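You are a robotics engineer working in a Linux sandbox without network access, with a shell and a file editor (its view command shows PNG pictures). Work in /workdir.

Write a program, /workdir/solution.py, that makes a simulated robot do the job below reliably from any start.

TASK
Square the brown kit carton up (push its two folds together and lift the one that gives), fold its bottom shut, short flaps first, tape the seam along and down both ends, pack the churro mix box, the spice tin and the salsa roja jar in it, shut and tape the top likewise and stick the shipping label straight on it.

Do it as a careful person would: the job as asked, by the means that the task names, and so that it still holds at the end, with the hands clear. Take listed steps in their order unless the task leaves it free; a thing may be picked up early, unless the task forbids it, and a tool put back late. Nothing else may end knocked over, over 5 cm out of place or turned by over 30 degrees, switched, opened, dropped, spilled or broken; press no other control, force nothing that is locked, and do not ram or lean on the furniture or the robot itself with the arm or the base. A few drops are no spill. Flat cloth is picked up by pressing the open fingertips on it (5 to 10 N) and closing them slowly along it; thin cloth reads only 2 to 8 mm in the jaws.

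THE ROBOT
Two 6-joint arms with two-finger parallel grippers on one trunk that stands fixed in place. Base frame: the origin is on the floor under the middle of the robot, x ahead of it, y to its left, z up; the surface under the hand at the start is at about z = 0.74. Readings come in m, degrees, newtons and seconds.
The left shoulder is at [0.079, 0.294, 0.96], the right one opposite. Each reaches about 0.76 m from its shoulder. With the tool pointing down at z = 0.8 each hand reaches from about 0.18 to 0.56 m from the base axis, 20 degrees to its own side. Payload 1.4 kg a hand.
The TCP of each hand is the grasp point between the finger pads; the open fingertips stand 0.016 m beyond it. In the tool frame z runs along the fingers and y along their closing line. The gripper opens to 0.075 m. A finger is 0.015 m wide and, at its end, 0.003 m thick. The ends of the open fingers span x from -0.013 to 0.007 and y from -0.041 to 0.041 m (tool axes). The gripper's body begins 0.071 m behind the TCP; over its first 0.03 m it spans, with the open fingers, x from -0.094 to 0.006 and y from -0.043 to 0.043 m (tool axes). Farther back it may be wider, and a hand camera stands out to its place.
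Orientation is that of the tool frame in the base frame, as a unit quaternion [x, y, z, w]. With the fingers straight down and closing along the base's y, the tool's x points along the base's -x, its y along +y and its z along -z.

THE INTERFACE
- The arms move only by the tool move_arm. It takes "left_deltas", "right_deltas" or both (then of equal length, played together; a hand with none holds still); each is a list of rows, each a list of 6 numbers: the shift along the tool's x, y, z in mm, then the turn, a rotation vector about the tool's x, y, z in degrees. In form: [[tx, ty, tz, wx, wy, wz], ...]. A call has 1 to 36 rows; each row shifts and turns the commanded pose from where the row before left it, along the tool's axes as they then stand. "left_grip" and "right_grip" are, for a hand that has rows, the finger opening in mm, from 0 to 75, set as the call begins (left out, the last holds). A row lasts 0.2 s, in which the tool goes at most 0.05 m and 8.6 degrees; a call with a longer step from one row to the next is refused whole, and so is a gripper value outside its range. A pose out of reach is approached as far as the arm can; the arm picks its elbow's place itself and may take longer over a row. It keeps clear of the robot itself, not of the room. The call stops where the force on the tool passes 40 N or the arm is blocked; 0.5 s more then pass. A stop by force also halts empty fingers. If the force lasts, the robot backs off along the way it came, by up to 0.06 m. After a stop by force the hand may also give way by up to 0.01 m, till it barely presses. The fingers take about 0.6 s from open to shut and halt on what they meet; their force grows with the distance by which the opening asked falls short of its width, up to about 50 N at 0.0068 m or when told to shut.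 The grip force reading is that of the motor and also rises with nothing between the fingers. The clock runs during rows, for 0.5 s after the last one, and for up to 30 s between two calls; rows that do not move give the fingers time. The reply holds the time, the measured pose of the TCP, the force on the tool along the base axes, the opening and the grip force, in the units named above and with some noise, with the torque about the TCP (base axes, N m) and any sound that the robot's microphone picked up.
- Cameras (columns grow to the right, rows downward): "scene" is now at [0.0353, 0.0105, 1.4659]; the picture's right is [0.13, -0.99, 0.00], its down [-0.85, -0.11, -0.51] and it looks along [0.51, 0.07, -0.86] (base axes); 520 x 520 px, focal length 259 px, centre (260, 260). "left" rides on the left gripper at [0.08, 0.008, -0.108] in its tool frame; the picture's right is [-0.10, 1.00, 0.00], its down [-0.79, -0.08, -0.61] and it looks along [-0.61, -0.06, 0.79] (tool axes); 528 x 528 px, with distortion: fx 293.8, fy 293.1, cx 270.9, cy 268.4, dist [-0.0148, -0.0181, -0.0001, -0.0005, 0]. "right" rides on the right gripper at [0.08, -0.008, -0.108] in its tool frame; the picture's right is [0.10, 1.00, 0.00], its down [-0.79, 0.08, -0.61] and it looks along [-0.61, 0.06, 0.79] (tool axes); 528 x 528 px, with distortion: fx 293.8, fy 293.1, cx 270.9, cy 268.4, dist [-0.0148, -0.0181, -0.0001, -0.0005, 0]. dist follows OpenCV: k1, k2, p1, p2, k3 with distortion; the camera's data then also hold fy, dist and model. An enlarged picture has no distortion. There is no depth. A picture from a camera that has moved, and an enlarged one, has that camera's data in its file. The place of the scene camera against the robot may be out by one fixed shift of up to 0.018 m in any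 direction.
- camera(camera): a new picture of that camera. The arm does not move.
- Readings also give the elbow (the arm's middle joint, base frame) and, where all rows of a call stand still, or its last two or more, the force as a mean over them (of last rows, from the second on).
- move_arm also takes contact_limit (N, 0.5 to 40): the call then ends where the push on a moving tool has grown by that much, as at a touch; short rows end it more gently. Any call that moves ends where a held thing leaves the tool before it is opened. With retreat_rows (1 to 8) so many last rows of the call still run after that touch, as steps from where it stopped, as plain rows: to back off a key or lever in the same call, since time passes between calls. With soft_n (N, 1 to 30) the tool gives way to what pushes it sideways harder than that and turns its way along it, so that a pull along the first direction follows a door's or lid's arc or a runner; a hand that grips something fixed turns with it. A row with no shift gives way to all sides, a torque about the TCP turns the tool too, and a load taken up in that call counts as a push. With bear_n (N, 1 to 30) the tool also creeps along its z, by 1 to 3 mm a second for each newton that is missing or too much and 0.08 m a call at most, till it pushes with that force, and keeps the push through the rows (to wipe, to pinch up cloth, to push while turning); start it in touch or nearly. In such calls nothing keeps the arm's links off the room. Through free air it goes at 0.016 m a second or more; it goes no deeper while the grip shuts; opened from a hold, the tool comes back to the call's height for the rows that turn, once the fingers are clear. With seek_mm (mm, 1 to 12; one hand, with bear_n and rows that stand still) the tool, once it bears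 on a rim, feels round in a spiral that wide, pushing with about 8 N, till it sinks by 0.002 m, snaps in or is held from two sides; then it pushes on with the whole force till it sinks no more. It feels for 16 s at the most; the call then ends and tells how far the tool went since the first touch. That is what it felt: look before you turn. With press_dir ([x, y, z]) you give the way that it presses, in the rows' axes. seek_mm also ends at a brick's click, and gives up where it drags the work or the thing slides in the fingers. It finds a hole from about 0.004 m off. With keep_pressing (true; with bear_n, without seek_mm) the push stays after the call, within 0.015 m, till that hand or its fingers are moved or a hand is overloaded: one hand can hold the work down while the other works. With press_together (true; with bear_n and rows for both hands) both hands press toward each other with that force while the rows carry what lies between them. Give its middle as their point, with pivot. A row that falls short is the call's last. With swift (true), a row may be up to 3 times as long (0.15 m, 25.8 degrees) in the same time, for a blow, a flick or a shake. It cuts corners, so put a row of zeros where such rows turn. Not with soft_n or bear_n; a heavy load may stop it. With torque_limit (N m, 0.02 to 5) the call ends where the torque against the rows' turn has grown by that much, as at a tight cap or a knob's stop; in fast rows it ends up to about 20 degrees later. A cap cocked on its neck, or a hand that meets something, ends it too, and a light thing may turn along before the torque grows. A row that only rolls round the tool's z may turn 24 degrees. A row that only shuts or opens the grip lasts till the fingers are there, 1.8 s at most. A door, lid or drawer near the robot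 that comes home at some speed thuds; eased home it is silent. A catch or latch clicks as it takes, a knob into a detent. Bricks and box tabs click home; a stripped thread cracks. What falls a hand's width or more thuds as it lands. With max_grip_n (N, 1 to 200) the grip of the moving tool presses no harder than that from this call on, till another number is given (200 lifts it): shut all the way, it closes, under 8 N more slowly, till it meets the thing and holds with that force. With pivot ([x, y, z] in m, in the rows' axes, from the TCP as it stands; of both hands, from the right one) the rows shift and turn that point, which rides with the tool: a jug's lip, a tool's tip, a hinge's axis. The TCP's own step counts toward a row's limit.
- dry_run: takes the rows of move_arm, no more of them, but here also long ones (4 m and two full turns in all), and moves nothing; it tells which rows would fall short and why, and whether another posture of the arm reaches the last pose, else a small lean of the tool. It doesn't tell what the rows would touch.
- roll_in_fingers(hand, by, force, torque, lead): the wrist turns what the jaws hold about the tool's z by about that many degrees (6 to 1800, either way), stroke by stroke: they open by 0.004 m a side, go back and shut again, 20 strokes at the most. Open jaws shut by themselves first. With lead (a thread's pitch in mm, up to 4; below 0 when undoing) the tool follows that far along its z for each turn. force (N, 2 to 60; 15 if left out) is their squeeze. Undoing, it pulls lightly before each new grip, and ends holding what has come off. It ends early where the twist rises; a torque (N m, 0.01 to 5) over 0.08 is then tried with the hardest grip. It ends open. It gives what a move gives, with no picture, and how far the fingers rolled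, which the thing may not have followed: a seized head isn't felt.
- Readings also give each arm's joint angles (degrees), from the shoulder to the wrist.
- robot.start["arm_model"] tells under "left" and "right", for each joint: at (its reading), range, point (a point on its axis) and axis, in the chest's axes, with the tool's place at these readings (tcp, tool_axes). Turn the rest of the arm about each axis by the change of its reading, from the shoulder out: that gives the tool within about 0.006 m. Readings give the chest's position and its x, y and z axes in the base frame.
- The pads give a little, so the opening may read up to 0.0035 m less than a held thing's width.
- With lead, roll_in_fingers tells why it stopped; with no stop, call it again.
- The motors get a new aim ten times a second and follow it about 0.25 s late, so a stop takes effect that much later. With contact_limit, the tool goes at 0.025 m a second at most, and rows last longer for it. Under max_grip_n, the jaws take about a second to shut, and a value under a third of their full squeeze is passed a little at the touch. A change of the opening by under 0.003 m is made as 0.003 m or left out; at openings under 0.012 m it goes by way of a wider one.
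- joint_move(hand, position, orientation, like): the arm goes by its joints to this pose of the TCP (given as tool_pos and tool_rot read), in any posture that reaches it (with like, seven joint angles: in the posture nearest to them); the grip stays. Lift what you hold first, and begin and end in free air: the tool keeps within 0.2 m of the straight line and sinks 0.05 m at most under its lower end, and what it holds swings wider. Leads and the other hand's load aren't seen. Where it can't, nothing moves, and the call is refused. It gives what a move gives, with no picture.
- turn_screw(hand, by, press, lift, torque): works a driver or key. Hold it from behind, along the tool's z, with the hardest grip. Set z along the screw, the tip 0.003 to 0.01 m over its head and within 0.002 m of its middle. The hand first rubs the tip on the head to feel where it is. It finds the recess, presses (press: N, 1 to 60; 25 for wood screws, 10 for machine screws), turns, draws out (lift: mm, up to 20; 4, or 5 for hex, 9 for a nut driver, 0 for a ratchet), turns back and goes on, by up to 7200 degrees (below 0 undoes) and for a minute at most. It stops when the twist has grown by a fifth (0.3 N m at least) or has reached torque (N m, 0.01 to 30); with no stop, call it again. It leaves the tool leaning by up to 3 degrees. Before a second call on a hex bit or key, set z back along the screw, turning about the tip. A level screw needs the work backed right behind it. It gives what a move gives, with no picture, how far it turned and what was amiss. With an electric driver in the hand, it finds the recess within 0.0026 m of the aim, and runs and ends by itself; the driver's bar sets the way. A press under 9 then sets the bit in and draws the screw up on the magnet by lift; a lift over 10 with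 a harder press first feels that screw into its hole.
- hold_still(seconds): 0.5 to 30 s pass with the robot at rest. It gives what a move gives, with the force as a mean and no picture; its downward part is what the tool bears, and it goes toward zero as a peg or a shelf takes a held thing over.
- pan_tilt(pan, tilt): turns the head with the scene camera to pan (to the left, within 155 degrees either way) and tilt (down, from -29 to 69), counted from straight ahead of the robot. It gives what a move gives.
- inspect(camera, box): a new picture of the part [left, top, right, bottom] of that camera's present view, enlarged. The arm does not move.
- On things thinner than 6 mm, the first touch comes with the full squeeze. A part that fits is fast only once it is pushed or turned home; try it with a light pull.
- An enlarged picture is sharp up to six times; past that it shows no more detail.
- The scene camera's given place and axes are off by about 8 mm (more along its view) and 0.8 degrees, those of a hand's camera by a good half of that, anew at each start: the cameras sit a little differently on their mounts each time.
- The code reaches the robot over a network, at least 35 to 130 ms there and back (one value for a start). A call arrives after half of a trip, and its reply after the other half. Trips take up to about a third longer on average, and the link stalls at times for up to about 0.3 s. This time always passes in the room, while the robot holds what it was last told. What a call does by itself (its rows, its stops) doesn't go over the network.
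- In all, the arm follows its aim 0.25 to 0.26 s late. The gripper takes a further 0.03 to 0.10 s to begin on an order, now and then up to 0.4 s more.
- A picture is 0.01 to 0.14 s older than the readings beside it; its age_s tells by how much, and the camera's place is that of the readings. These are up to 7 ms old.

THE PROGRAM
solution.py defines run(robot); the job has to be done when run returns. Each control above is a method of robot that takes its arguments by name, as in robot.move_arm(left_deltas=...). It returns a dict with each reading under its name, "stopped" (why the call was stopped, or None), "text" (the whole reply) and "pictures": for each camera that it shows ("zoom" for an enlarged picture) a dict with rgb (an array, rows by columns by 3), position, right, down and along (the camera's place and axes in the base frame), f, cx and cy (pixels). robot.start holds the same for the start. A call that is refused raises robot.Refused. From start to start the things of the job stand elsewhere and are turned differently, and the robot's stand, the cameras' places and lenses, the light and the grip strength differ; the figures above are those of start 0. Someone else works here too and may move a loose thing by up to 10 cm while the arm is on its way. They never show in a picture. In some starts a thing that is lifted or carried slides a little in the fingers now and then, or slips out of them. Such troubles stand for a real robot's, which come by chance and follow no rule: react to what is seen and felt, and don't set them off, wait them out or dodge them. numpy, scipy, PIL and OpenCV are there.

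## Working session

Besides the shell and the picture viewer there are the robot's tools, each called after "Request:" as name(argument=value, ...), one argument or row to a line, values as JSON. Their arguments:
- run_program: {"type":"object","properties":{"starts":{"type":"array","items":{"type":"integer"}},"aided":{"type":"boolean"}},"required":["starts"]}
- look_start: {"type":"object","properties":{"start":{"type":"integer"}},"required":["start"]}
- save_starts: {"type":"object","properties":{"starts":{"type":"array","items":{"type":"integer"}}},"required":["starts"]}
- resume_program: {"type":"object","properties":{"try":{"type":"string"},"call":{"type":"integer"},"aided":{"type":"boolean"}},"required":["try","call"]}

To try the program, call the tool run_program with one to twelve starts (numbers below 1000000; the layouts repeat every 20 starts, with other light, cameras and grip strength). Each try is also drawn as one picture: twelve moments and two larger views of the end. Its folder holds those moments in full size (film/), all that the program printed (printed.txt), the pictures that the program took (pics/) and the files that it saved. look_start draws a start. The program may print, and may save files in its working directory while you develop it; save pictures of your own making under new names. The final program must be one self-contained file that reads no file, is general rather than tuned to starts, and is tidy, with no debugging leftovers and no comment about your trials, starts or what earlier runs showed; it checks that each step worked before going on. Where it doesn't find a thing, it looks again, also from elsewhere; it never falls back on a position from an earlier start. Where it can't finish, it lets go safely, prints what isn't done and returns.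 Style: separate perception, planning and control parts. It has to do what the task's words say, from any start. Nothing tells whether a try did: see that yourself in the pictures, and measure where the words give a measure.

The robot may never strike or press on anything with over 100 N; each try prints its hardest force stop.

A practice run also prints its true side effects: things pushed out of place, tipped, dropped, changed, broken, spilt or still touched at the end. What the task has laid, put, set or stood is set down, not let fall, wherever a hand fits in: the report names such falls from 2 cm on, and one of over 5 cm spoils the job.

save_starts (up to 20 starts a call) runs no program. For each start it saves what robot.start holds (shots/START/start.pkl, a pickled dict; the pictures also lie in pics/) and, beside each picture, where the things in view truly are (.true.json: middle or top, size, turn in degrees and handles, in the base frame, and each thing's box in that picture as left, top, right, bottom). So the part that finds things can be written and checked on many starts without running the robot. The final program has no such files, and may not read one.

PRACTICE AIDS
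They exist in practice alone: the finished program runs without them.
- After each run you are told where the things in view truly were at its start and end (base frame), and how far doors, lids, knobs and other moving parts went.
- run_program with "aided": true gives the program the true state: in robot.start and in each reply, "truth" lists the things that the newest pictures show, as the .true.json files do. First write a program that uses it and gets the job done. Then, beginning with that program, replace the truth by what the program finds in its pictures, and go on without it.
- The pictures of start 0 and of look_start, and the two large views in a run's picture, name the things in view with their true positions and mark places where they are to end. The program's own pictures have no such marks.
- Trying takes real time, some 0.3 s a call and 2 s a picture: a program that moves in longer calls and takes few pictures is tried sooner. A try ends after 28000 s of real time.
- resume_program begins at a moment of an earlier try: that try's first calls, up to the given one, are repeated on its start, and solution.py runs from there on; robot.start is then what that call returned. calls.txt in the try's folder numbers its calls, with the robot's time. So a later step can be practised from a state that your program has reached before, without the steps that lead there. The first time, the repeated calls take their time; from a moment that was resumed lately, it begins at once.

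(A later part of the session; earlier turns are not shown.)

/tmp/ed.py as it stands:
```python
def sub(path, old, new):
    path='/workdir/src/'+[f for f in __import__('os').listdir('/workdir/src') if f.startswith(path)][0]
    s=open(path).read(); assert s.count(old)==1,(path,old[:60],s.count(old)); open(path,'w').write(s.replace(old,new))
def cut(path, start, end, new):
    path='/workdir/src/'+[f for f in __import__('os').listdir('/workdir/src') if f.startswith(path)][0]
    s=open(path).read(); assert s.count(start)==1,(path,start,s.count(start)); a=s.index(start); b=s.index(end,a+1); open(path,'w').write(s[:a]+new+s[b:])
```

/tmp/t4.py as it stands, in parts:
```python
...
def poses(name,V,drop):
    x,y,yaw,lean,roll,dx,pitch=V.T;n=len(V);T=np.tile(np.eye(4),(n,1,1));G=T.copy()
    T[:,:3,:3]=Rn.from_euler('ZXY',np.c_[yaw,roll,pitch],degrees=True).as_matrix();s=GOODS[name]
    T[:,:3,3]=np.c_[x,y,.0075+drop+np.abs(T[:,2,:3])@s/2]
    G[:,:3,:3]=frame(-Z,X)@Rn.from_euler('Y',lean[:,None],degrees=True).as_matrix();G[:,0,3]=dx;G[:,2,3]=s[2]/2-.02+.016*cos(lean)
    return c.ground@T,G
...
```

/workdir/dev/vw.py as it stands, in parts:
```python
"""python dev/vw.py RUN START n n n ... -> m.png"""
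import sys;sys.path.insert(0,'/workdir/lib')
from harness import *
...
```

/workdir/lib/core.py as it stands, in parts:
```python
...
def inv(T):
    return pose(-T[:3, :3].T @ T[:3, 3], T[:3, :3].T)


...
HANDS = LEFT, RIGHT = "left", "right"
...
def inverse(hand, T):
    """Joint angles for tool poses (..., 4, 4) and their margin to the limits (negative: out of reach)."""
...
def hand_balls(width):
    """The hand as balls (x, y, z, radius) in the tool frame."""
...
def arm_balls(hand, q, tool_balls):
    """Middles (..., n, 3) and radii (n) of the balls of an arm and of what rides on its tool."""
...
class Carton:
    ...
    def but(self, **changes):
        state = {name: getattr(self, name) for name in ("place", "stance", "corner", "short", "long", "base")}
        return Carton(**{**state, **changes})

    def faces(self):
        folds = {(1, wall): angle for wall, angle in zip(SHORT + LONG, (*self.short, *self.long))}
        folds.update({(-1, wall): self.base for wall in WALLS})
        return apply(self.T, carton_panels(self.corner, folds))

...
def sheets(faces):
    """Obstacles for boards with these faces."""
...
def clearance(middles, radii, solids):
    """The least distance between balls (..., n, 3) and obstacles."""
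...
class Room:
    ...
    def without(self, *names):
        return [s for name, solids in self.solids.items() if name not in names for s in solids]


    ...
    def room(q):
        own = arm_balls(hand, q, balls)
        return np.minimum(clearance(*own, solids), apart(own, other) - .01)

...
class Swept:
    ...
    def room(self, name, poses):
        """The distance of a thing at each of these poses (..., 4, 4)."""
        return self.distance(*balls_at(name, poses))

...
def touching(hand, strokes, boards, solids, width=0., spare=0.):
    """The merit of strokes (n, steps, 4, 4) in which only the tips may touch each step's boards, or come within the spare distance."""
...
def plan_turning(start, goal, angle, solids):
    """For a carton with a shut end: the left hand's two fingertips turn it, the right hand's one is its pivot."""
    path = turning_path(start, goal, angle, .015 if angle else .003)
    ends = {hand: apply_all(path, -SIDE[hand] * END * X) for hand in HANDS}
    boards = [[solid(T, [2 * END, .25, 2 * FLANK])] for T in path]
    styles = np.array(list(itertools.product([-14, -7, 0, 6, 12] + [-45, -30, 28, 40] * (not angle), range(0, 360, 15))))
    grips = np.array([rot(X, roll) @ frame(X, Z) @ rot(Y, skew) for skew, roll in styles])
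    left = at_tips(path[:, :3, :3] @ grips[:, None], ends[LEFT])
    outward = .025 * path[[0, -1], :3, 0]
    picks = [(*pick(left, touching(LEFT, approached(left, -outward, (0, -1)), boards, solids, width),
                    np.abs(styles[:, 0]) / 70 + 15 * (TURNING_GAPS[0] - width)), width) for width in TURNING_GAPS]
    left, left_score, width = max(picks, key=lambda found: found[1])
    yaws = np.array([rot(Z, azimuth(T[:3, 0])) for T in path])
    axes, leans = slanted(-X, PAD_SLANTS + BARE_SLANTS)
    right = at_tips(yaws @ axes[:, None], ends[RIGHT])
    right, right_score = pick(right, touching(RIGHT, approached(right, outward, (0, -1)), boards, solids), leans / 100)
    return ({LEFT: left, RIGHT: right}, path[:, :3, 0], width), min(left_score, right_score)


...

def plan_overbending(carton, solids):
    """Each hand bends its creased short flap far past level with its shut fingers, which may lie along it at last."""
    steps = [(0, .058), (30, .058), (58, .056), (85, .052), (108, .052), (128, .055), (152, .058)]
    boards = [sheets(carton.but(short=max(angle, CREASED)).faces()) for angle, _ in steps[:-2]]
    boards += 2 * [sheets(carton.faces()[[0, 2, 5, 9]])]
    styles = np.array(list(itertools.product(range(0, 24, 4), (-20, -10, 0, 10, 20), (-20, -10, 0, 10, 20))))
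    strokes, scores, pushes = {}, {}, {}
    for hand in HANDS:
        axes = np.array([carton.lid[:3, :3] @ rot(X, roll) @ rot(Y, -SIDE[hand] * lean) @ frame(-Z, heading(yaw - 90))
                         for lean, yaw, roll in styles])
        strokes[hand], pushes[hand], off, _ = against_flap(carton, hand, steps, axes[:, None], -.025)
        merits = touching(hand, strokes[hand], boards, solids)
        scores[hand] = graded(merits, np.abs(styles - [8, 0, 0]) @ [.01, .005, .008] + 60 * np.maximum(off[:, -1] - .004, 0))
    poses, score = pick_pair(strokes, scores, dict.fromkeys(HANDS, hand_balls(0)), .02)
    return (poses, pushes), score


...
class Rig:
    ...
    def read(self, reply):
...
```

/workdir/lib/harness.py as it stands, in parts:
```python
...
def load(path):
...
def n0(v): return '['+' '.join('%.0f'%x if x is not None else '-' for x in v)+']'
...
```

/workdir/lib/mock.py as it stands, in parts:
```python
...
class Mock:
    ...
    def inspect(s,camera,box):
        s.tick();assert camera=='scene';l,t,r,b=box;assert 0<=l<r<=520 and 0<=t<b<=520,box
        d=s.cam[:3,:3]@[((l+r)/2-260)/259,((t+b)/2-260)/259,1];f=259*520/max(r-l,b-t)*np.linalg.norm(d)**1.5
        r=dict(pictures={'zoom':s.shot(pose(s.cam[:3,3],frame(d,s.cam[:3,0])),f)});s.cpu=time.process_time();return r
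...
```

```bash
cd /workdir; cat > /tmp/ov.py <<'E'
import sys;sys.path.insert(0,'/workdir/lib')
from harness import *
import core,time,inspect
src=inspect.getsource(core.plan_overbending)
def variant(along,spare):
    s=src.replace('axes[:, None], -.025)',f'axes[:, None], {along})').replace('boards, solids)',f'boards, solids, 0, {spare})')
    g=dict(core.__dict__);exec(s,g);return g['plan_overbending']
for s,ck,place in ((32,2,(.372,-.088,-66)),(32,7,(.39,-.04,-94)),(38,7,(.413,-.116,-75)),(24,2,(.445,-.14,-88)),(24,7,(.445,-.14,-88))):
    job,_,_=pickle.load(open(f'runs/063_start{s}/ck_{ck}.pkl','rb'))
    c=job.carton.but(place=place,short=27,corner=90)
    for along,spare in ((-.025,0),(-.035,.008),(-.04,.008),(-.04,.014),(-.045,.014)):
        (poses,pushes),score=variant(along,spare)(c,job.room.without('carton'))
        t=''
        if poses:
          for h in HANDS:
            b=arm_balls(h,inverse(h,poses[h][3:])[0],hand_balls(0));T=inv(c.lid)@poses[h][-1]
            t+=f" {h[0]} far{n0(clearance(*b,sheets(c.faces()[[5]]))*1e3)} near{n0(clearance(*b,sheets(c.faces()[[9]]))*1e3)} z{T[:3,2].round(2)} x{T[:2,0].round(2)}"
        print(s,ck,along,spare,'%.2f'%score,t)
E
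python /tmp/ov.py; sed -n '/^def finger_edges/,/^def inverse/p' src/10_arm.py | head -70
```

```text
32 2 -0.025 0 0.02  l far[10 6 4 4] near[38 21 10 4] z[ 0.21 -0.   -0.98] x[-0.33 -0.94] r far[23 22 22 22] near[28 18 5 6] z[-0.34  0.16 -0.93] x[ 0.32 -0.91]
32 2 -0.035 0.008 -1.43  l far[20 16 14 14] near[30 24 20 11] z[ 0.14  0.   -0.99] x[ 0.34 -0.94] r far[20 16 14 14] near[30 24 20 11] z[-0.14 -0.   -0.99] x[-0.34 -0.94]
32 2 -0.04 0.008 -1.43  l far[25 20 19 19] near[25 19 18 10] z[ 0.14  0.   -0.99] x[ 0.34 -0.94] r far[25 20 19 19] near[25 19 18 10] z[-0.14 -0.   -0.99] x[-0.34 -0.94]
32 2 -0.04 0.014 -9.00 
32 2 -0.045 0.014 -9.00 
32 7 -0.025 0 0.16  l far[10 6 4 4] near[38 21 10 4] z[ 0.21  0.   -0.98] x[-0.33 -0.94] r far[10 6 4 4] near[36 21 11 9] z[-0.28  0.   -0.96] x[ 0.33 -0.94]
32 7 -0.035 0.008 -1.43  l far[20 16 14 14] near[30 24 20 11] z[ 0.14  0.   -0.99] x[ 0.34 -0.94] r far[20 16 14 14] near[30 24 20 11] z[-0.14 -0.   -0.99] x[-0.34 -0.94]
32 7 -0.04 0.008 -1.43  l far[25 20 19 19] near[25 19 18 10] z[ 0.14  0.   -0.99] x[ 0.34 -0.94] r far[25 20 19 19] near[25 19 18 10] z[-0.14 -0.   -0.99] x[-0.34 -0.94]
32 7 -0.04 0.014 -9.00 
32 7 -0.045 0.014 -9.00 
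38 7 -0.025 0 0.25  l far[10 6 4 4] near[38 21 10 4] z[ 0.21 -0.   -0.98] x[-0.33 -0.94] r far[10 6 4 4] near[38 21 10 4] z[-0.21  0.   -0.98] x[ 0.33 -0.94]
38 7 -0.035 0.008 -1.43  l far[20 16 14 14] near[30 24 20 11] z[ 0.14 -0.   -0.99] x[ 0.34 -0.94] r far[20 16 14 14] near[30 24 20 11] z[-0.14  0.   -0.99] x[-0.34 -0.94]
38 7 -0.04 0.008 -1.43  l far[25 20 19 19] near[25 19 18 10] z[ 0.14 -0.   -0.99] x[ 0.34 -0.94] r far[25 20 19 19] near[25 19 18 10] z[-0.14  0.   -0.99] x[-0.34 -0.94]
38 7 -0.04 0.014 -9.00 
38 7 -0.045 0.014 -9.00 
24 2 -0.025 0 -0.15  l far[23 22 22 22] near[28 18 5 6] z[ 0.34  0.16 -0.93] x[-0.32 -0.91] r far[23 22 22 22] near[28 18 5 6] z[-0.34  0.16 -0.93] x[ 0.32 -0.91]
24 2 -0.035 0.008 -9.00 
24 2 -0.04 0.008 -9.00 
24 2 -0.04 0.014 -9.00 
24 2 -0.045 0.014 -9.00 
24 7 -0.025 0 0.11  l far[9 5 5 5] near[37 21 10 5] z[ 0.34  0.   -0.94] x[-0.16 -0.98] r far[10 6 4 4] near[38 21 10 4] z[-0.21  0.   -0.98] x[ 0.33 -0.94]
24 7 -0.035 0.008 -9.00 
24 7 -0.04 0.008 -1.43  l far[25 20 19 19] near[25 19 18 10] z[ 0.14  0.   -0.99] x[ 0.34 -0.94] r far[25 20 19 19] near[25 19 18 10] z[-0.14 -0.   -0.99] x[-0.34 -0.94]
24 7 -0.04 0.014 -9.00 
24 7 -0.045 0.014 -9.00 
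def finger_edges(width):
    """Points along the edges of both fingers, in the tool frame."""
    return np.array([(x, f * (width / 2 + y), .016 - back) for back in np.arange(0, .066, .002) for f in (-1, 1)
                     for x in (.005, -.008 - 1.3 * back) for y in (0, .003 + .3 * back)])


def hand_balls(width):
    """The hand as balls (x, y, z, radius) in the tool frame."""
    slices = [(.013, .003, (.002, -.005)), (.002, .005, (0, -.01, -.021)),
              (-.012, .007, (-.002, -.014, -.026, -.037)), (-.028, .0105, (-.005, -.022, -.039, -.055)),
              (-.048, .015, (-.01, -.033, -.056, -.079))]
    balls = [(x, f * (width / 2 + r - .001), z, r) for z, r, xs in slices for x in xs for f in (-1, 1)]
    balls += [(x, y, -.085, .021) for x in (-.075, -.044, -.013) for y in (-.024, .024)]
    balls += [(x, 0, -.064, .016) for x in (-.078, -.044, -.01)] + [(-.044, 0, z, .035) for z in (-.12, -.145, -.17)]
    return np.array(balls + [(.08, 0, -.115, .019)] + [(x, 0, -.12, .011) for x in (.01, .031, .052)])


def arm_balls(hand, q, tool_balls):
    """Middles (..., n, 3) and radii (n) of the balls of an arm and of what rides on its tool."""
    T, places, axes = chain(hand, q)
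    riding = np.einsum("...ij,nj->...ni", T[..., :3, :3], tool_balls[:, :3]) + T[..., None, :3, 3]
    links = [(1, t) for t in (0, .25, .5, .75)] + [(2, t) for t in (0, .2, .4, .6, .8)] + [(3, 0), (3, .5)]
    fixed = np.stack([places[..., k, :] * (1 - t) + places[..., k + 1, :] * t for k, t in links], -2)
    motor = np.stack([places[..., 4, :] + SIDE[hand] * out * axes[..., 4, :] for out in (.04, .072)], -2)
    return np.concatenate([riding, fixed, motor], -2), np.r_[tool_balls[:, 3], [.05] * 9, .042, .04, .038, .038]
```

```bash
cd /workdir; sed -i 's/((-.025,0),(-.035,.008),(-.04,.008),(-.04,.014),(-.045,.014))/((-.025,0),(-.036,0),(-.04,0),(-.044,0))/' /tmp/ov.py; python /tmp/ov.py
```

```text
32 2 -0.025 0 0.02  l far[10 6 4 4] near[38 21 10 4] z[ 0.21 -0.   -0.98] x[-0.33 -0.94] r far[23 22 22 22] near[28 18 5 6] z[-0.34  0.16 -0.93] x[ 0.32 -0.91]
32 2 -0.036 0 0.15  l far[21 17 15 15] near[29 25 13 3] z[ 0.21 -0.   -0.98] x[-0.33 -0.94] r far[21 19 19 15] near[33 31 17 0] z[-0.14 -0.   -0.99] x[ 0. -1.]
32 2 -0.04 0 0.10  l far[10 6 6 6] near[30 32 20 5] z[ 0.14 -0.17 -0.98] x[ 0.   -0.98] r far[24 21 20 19] near[27 23 18 1] z[-0.07 -0.   -1.  ] x[-0.17 -0.98]
32 2 -0.044 0 0.12  l far[14 10 10 10] near[26 28 22 6] z[ 0.14 -0.17 -0.98] x[ 0.   -0.98] r far[28 25 24 19] near[23 20 18 1] z[-0.07 -0.   -1.  ] x[-0.17 -0.98]
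32 7 -0.025 0 0.16  l far[10 6 4 4] near[38 21 10 4] z[ 0.21  0.   -0.98] x[-0.33 -0.94] r far[10 6 4 4] near[36 21 11 9] z[-0.28  0.   -0.96] x[ 0.33 -0.94]
32 7 -0.036 0 0.19  l far[7 2 2 2] near[34 36 18 3] z[ 0.14 -0.17 -0.98] x[ 0.   -0.98] r far[21 17 15 15] near[29 25 13 3] z[-0.21 -0.   -0.98] x[ 0.33 -0.94]
32 7 -0.04 0 0.33  l far[7 4 4 4] near[30 32 15 4] z[ 0.21 -0.17 -0.96] x[-0.17 -0.98] r far[10 6 6 4] near[30 32 20 5] z[-0.14 -0.17 -0.98] x[ 0.   -0.98]
32 7 -0.044 0 0.33  l far[14 10 10 3] near[26 28 22 6] z[ 0.14 -0.17 -0.98] x[ 0.   -0.98] r far[11 8 8 3] near[26 28 17 3] z[-0.21 -0.17 -0.96] x[ 0.17 -0.98]
38 7 -0.025 0 0.25  l far[10 6 4 4] near[38 21 10 4] z[ 0.21 -0.   -0.98] x[-0.33 -0.94] r far[10 6 4 4] near[38 21 10 4] z[-0.21  0.   -0.98] x[ 0.33 -0.94]
38 7 -0.036 0 0.24  l far[21 17 15 15] near[29 25 13 3] z[ 0.21 -0.   -0.98] x[-0.33 -0.94] r far[21 17 15 15] near[29 25 13 3] z[-0.21  0.   -0.98] x[ 0.33 -0.94]
38 7 -0.04 0 0.22  l far[10 6 6 6] near[30 32 20 5] z[ 0.14 -0.17 -0.98] x[ 0.   -0.98] r far[8 4 4 0] near[30 32 17 3] z[-0.14 -0.17 -0.98] x[ 0.17 -0.97]
38 7 -0.044 0 0.25  l far[14 10 10 10] near[26 28 22 6] z[ 0.14 -0.17 -0.98] x[ 0.   -0.98] r far[11 8 8 -1] near[26 28 19 3] z[-0.14 -0.17 -0.98] x[ 0.17 -0.97]
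24 2 -0.025 0 -0.15  l far[23 22 22 22] near[28 18 5 6] z[ 0.34  0.16 -0.93] x[-0.32 -0.91] r far[23 22 22 22] near[28 18 5 6] z[-0.34  0.16 -0.93] x[ 0.32 -0.91]
24 2 -0.036 0 -0.21  l far[34 33 33 33] near[17 8 4 2] z[ 0.34  0.16 -0.93] x[-0.32 -0.91] r far[21 19 19 17] near[33 31 17 0] z[-0.14 -0.   -0.99] x[ 0. -1.]
24 2 -0.04 0 -0.33  l far[25 24 23 23] near[29 27 10 -0] z[ 0.34  0.   -0.94] x[ 0. -1.] r far[24 21 20 18] near[27 24 18 -1] z[ 0.  0. -1.] x[ 0.17 -0.98]
24 2 -0.044 0 -0.62  l far[28 25 24 24] near[23 20 12 4] z[ 0.34  0.   -0.94] x[ 0.16 -0.98] r far[28 25 24 20] near[23 20 18 1] z[-0.07  0.   -1.  ] x[-0.17 -0.98]
24 7 -0.025 0 0.11  l far[9 5 5 5] near[37 21 10 5] z[ 0.34  0.   -0.94] x[-0.16 -0.98] r far[10 6 4 4] near[38 21 10 4] z[-0.21  0.   -0.98] x[ 0.33 -0.94]
24 7 -0.036 0 0.15  l far[21 16 15 15] near[29 25 12 6] z[ 0.28 -0.   -0.96] x[-0.33 -0.94] r far[21 17 15 15] near[29 25 13 3] z[-0.21  0.   -0.98] x[ 0.33 -0.94]
24 7 -0.04 0 0.14  l far[25 20 19 19] near[25 21 11 4] z[ 0.28 -0.   -0.96] x[-0.33 -0.94] r far[11 6 6 1] near[30 32 21 5] z[-0.07 -0.17 -0.98] x[ 0.   -0.98]
24 7 -0.044 0 0.11  l far[29 24 23 23] near[21 17 11 3] z[ 0.28 -0.   -0.96] x[-0.33 -0.94] r far[14 10 10 0] near[26 28 23 6] z[-0.07 -0.17 -0.98] x[ 0.   -0.98]
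```

```bash
cd /workdir; cat > /tmp/e8.py <<'E'
exec(open('/tmp/ed.py').read())
sub('54','''axes[:, None], -.025)
        merits = touching(hand, strokes[hand], boards, solids)
''','''axes[:, None], -.036)
        passing = clearance(*arm_balls(hand, inverse(hand, strokes[hand][:, -2])[0], hand_balls(0)), sheets(carton.faces()[[5]]))
        merits = np.minimum(touching(hand, strokes[hand], boards, solids), passing / .015)
''')
E
python /tmp/e8.py; ./mk.sh; sed -i 's/-.025)/-.036)/; s/((-.025,0),(-.036,0),(-.04,0),(-.044,0))/((-.036,0),)/' /tmp/ov.py; python /tmp/ov.py; sed -n '/DONE 7/,$p' runs/063_start5/log.txt | cut -c1-170 | grep -v "^  "; cat src/75_roller.py
```

```text
32 2 -0.036 0 0.15  l far[21 17 15 15] near[29 25 13 3] z[ 0.21 -0.   -0.98] x[-0.33 -0.94] r far[21 19 19 15] near[33 31 17 0] z[-0.14 -0.   -0.99] x[ 0. -1.]
32 7 -0.036 0 0.19  l far[21 17 15 15] near[29 25 13 3] z[ 0.21  0.   -0.98] x[-0.33 -0.94] r far[20 18 16 16] near[31 27 18 5] z[-0.14 -0.   -0.99] x[-0.17 -0.98]
38 7 -0.036 0 0.24  l far[21 17 15 15] near[29 25 13 3] z[ 0.21 -0.   -0.98] x[-0.33 -0.94] r far[21 17 15 15] near[29 25 13 3] z[-0.21  0.   -0.98] x[ 0.33 -0.94]
24 2 -0.036 0 -0.21  l far[34 33 33 33] near[17 8 4 2] z[ 0.34  0.16 -0.93] x[-0.32 -0.91] r far[21 19 19 17] near[33 31 17 0] z[-0.14 -0.   -0.99] x[ 0. -1.]
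24 7 -0.036 0 0.15  l far[21 16 15 15] near[29 25 12 6] z[ 0.28 -0.   -0.96] x[-0.33 -0.94] r far[21 17 15 15] near[29 25 13 3] z[-0.21  0.   -0.98] x[ 0.33 -0.94]
[291 527s] DONE 7 packing the salsa roja jar
[295 542s]  see lead/expect_carton 0.59 on its sh [465 -15 -89] c89 [0 0 0 0] err [-2 -4 1] c89 [1 1 -0 -2]
[301 550s]  see shift/lead 0.57 on its sh [462 -98 -80] c89 [0 0 0 0] err [-4 -2 -1] c89 [1 1 -1 -2]
[303 553s]  see crease/expect_carton 0.40 on its sh [461 -97 -80] c88 [0 0 0 0] err [-4 -2 -1] c89 [1 1 -1 -2]
[310 566s]  see fold_short_flaps/crease 0.66 on its sh [460 -95 -81] c89 [27 0 0 0] err [-3 -1 -1] c89 [1 1 -1 26]
[312 569s]  see crease/expect_carton 0.63 on its sh [460 -95 -81] c88 [27 0 0 0] err [-3 -1 -1] c89 [1 1 -1 26]
[319 581s]  see fold_short_flaps/crease 0.61 on its sh [462 -92 -82] c89 [27 27 0 0] err [-3 -1 0] c89 [1 28 -1 26]
[322 586s]  see overbend_short_flaps/expect_carton 0.47 on its sh [458 -92 -84] c87 [27 27 0 0] err [-7 -1 -2] c89 [1 28 -1 26]
[335 605s]  see fold_short_flaps/overbend_short_flaps 0.32 on its sh [463 -92 -82] c89 [90 90 0 0] err [-2 -1 0] c89 [1 85 -1 93]
[337 608s]  see fold_short_flaps/overbend_short_flaps 0.56 on its sh [462 -93 -82] c89 [90 90 0 0] err [-3 -2 0] c89 [1 85 -1 93]
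[340 613s]  see lead/expect_carton 0.57 on its sh [462 -93 -82] c89 [90 90 0 0] err [-3 -2 0] c89 [1 85 -1 93]
[346 620s]  see shift/lead 0.55 on its sh [468 -139 -87] c89 [90 90 0 0] err [-3 -2 0] c89 [1 85 -1 93]
[349 626s]  see shut_long_flaps/expect_carton 0.59 on its sh [481 -129 -95] c88 [90 90 0 0] err [-5 -1 -1] c89 [-2 85 -1 93]
[349 626s] FAIL whole/seal/shut_long_flaps/expect_carton the carton is not where it was
[354 632s]  see whole/recover 0.57 on its sh [481 -129 -95] c88 [90 90 0 0] err [-5 -1 -1] c89 [-2 85 -1 93]
[357 641s]  see lead/expect_carton 0.66 on its sh [481 -129 -95] c88 [90 90 0 0] err [-6 -1 -1] c89 [-2 85 -1 93]
[363 648s]  see shift/lead 0.52 on its sh [464 -139 -88] c89 [90 90 0 0] err [-3 -3 0] c89 [-2 85 -1 93]
[366 654s]  see shut_long_flaps/expect_carton 0.59 on its sh [475 -131 -95] c88 [90 90 0 0] err [-6 -1 -1] c89 [-1 85 -1 92]
[366 654s] FAIL whole/seal/shut_long_flaps/expect_carton the carton is not where it was
[371 661s]  see whole/recover 0.59 on its sh [475 -131 -95] c89 [90 90 0 0] err [-5 -1 -1] c89 [-1 85 -1 92]
[373 671s]  see shut_long_flaps/expect_carton 0.62 on its sh [475 -131 -95] c88 [90 90 0 0] err [-6 -1 -1] c89 [-1 85 -1 92]
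[396 698s]  see seal/measure_for_taping 0.38 on its sh [470 -131 -97] c88 [90 90 90 90] err [-7 -1 -1] c89 [90 91 90 92]
[398 701s]  see seal/measure_for_taping 0.21 on its sh [472 -129 -96] c89 [90 90 90 90] err [-5 1 0] c89 [90 91 90 92]
[401 705s]  see seal/measure_for_taping 0.31 on its sh [472 -136 -96] c89 [90 90 90 90] err [-4 -6 0] c89 [90 91 90 92]
[403 706s]  see seal/measure_for_taping 0.32 on its sh [472 -135 -95] c89 [90 90 90 90] err [-4 -5 1] c89 [90 91 90 92]
[405 710s]  confirm tape  True [478 -590 46] [-8 -6 -0]
[410 719s] sight [] 0  at [97 -7 49] true [94 -13 53] box[7 1 1] F [0 1 -0] e [-0 -8 -5]
[412 721s] bear [-98 100 2] 8  at [96 -8 16] true [94 -12 11] box[7 1 1] F [-1 2 -3] e [-4 -9 3]
[414 723s] bear [-98 100 2] 0  at [97 -0 16] true [97 -3 11] box[7 1 1] F [0 0 -3] e [-4 -9 4]
[417 727s] bear [-185 112 2] -0 RIP at [126 2 -44] true [127 -1 -47] box[7 1 1] F [-3 1 -1] e [-5 -9 4]
[419 729s] bear [-185 112] 3  at [125 2 -44] true [128 -1 -48] box[7 1 1] F [-6 -0 -0] e [-1 -9 4]
[420 730s] bear [-145 112 6] 1 RIP at [126 -0 -8] true [128 -2 -13] box[7 1 1] F [-7 1 -0] e [-1 -9 4]
[422 734s] bear [-98 100 2] -1  at [100 1 16] true [99 -3 12] box[7 1 1] F [-1 2 -4] e [-1 -9 3]
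[424 736s] bear [-98 100] 2 RIP at [101 -2 16] true [98 -3 12] box[7 1 1] F [-1 2 -8] e [-1 -9 4]
[425 737s] bear [-60 95 6] -0 RIP at [67 -1 16] true [65 -3 11] box[7 1 1] F [-1 3 -9] e [-1 -9 4]
[426 738s] bear [-20 92 6] -1 RIP at [11 -3 16] true [9 -7 11] box[7 1 1] F [-1 1 -7] e [-1 -9 4]
[429 745s] bear [18 68 6] -2 RIP at [-24 2 16] true [-24 -1 11] box[7 1 1] F [-0 -1 -6] e [-2 -9 1]
[430 747s] bear [55 40 6] 1 RIP at [-54 -0 16] true [-48 -7 12] box[7 1 1] F [-1 -0 -6] e [-1 -9 0]
[431 749s] bear [92 6 6] 3 RIP at [-91 2 16] true [-86 -8 10] box[7 1 1] F [-1 -0 -6] e [3 -9 2]
[431 749s] FAIL whole/seal/tape/planned there is no way to hold the carton against the roller
[434]  text: heard: snap
[440 772s]  confirm tape  True [477 -590 46] [-7 -6 0]
[442 774s]  see whole/recover 0.71 on its sh [471 -131 -95] c90 [90 90 90 90] err [-5 -1 1] c89 [90 91 90 92]
[445 782s]  see turn/expect_carton 0.75 on its sh [471 -130 -95] c89 [90 90 90 90] err [-5 0 1] c89 [90 91 90 92]
[449 787s]  see shift/turn 0.87 on its sh [469 -134 -91] c89 [90 90 90 90] err [-6 1 -1] c89 [90 91 90 92]
[450 787s]  see seal/measure_for_taping 0.81 on its sh [470 -135 -91] c89 [90 90 90 90] err [-5 0 -1] c89 [90 91 90 92]
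[453 791s]  see seal/measure_for_taping 0.68 on its sh [472 -141 -89] c90 [90 90 90 90] err [-3 -6 1] c89 [90 91 90 92]
[455 794s]  confirm tape  True [476 -590 46] [-8 -6 -0]
[460 804s] sight [] 0  at [22 -4 44] true [23 94 61] box[3 6 -1] F [0 -0 1] e [0 0 0]
[462 806s] bear [-20 92 2] 14  at [26 -12 16] true [28 87 16] box[3 6 -1] F [-0 2 -2] e [0 0 14]
[464 807s] bear [-20 92 2] 8  at [25 -5 15] true [23 95 14] box[3 6 -1] F [-0 0 -2] e [-0 0 21]
[466 810s] bear [-20 92] 14  at [27 -10 14] true [21 99 -2] box[-4 6 -4] F [0 -1 -4] e [0 0 35]
[467 811s] FAIL lay/roll/wrapd/bear the roller has run off the carton
[475 827s] FAIL recover/let_go/put/travel the right hand does not arrive
[478 830s] FAIL recover/let_go/put/travel the right hand does not arrive
[481 833s] FAIL recover/let_go/put/travel the right hand does not arrive
Traceback (most recent call last):
core.Failure: the right hand does not arrive
[484 836s] FAIL whole/let_go/put/travel the right hand does not arrive
Traceback (most recent call last):
core.Failure: the right hand does not arrive
[484 836s] end


# ======================================================================================
# Control: the tape gun's roller
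# ======================================================================================

FEELING = 2.5  # a touch too light for tape to stick


class Roller:
    """Guides the roller along the tape's way.

    Sight and touch tell how far it is off its reckoned place: by one shift in the room and one that turns with the gun.
    """

    def __init__(self, rig, carton):
        self.rig, self.carton = rig, carton
        self.errors, self.doubt = np.zeros(6), np.diag([.007, .007, .007, .009, .006, .004]) ** 2
        self.aside, self.drag, self.left_lag = 0., 0., None
        self.follow()

    def gun(self):
        return self.rig.tool(RIGHT) @ self.rig.loads[RIGHT].T

    def error(self, gun):
        return self.errors[:3] + gun[:3, :3] @ self.errors[3:]

    def learn(self, direction, value, noise):
        """Takes in the error that was measured along a direction, and tells by how much that was a surprise."""
        row = np.r_[direction, direction @ self.gun()[:3, :3]]
        gain, surprise = self.doubt @ row / (row @ self.doubt @ row + noise ** 2), value - row @ self.errors
        self.errors, self.doubt = self.errors + gain * surprise, self.doubt - np.outer(gain, row @ self.doubt)
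        return surprise

    def follow(self):
        """While the left hand holds the carton, it feels how that sways or slides."""
        lag = None if self.rig.idle(LEFT) else self.rig.lag(LEFT) * [1, 1, 0]
        if lag is not None and self.left_lag is not None:
            self.carton = self.carton.but(place=self.carton.place + self.left_lag - lag)
        self.left_lag = lag

    def sight(self):
        """Measures the gun with the scene camera, unless its hub is hidden."""
        view = self.rig.view("scene", apply(self.gun(), HUB) + .06 * CORNERS, bare=[RIGHT])
        values, directions, fit = find_hub(view, self.gun())
        if fit > SURE:
            for direction, value in zip(directions, values):
                self.learn(direction, value, .005)

    def aim(self, along, elevation, off=0., force=0., drag=0.):
        gun, push = on_seam(self.carton, along, elevation, off)
        held = self.rig.loads[RIGHT].T
        return Aim(shifted(gun, self.aside * gun[:3, 2] - self.error(gun)) @ inv(held),
                   force * push + drag * np.cross(push, gun[:3, 2]), apply(held, ROLLER))

    def come(self, along, elevation):
        self.rig.travel({RIGHT: self.aim(along, elevation, .035).T})
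        self.sight()
        self.glide((along, elevation, .01))

    def glide(self, *steps):
        """Takes the roller through places (along, elevation, off) without pressing."""
        self.rig.stroke({RIGHT: [self.aim(*step) for step in steps]})
        self.follow()

    def bear(self, along, elevation, force=LAYING, rolling=False):
        """Presses at a place, or rolls to it; tells how much deeper than expected the roller went."""
        rig = self.rig
        rig.stroke({RIGHT: [self.aim(along, elevation, 0, force, rolling * self.drag)]}, speed=.1)
        self.follow()
        gun, push = on_seam(self.carton, along, elevation)
        error = (apply(gun, ROLLER) - apply(self.gun(), ROLLER)) @ push
        if rolling and error - self.error(gun) @ push < -.015:
            raise Failure("the roller has run off the carton")
        self.doubt[:3, :3] += .003 ** 2 * np.outer(push, push)
        self.drag = rolling * np.clip(rig.exerted(RIGHT) @ np.cross(push, gun[:3, 2]), -1.5, 2.5)
        return -self.learn(push, error, .001)

    def feel(self, along, elevation):
        """Feels for the carton and stays just off it."""
        if np.linalg.norm(self.rig.lag(RIGHT)) > .009:
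            self.rig.restate(RIGHT, self.rig.commanded[RIGHT])
        for _ in range(4):
            deeper = self.bear(along, elevation, FEELING)
            self.glide((along, elevation, .002))
            if deeper < .008:
                return
        raise Failure("the roller does not meet the carton")

    def land(self, along, elevation):
        """Comes down on the carton from close by, since a press from afar makes the roller swerve."""
        self.feel(along, elevation)
        self.bear(along, elevation)

    def roll(self, places, taped):
        """Rolls from the first place through the others. Where no tape is heard to run on bare card, it tries again to either side."""
        for start, end in zip(places, places[1:]):
            for swerve in (0, .013, -.026, None):
                self.bear(*end, LAYING + .5 * bool(swerve), rolling=True)
                if taped or self.rig.heard("rip"):
                    break
                if swerve is None:
                    raise Failure("the tape does not take")
                self.glide((*end, .01))
                self.aside += swerve
                self.glide((*start, .01))
                self.land(*start)
```

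```bash
cd /workdir; ls; wc -l src/*.py
```

```text
build.sh
dd
dev
dry.py
lg
lib
m.png
m2.png
mk.sh
mont.py
pics
runs
shots
solution.py
src
start0
t0.py
tr
tt
   121 src/00_geometry.py
   140 src/10_arm.py
   150 src/20_things.py
   303 src/30_vision.py
   176 src/35_find.py
   114 src/40_calibration.py
   173 src/50_room.py
   137 src/52_handling.py
   460 src/54_carton.py
   122 src/56_packing.py
    89 src/58_places.py
   320 src/60_rig.py
   266 src/70_bench.py
   107 src/75_roller.py
   661 src/80_job.py
    16 src/90_run.py
  3355 total
```

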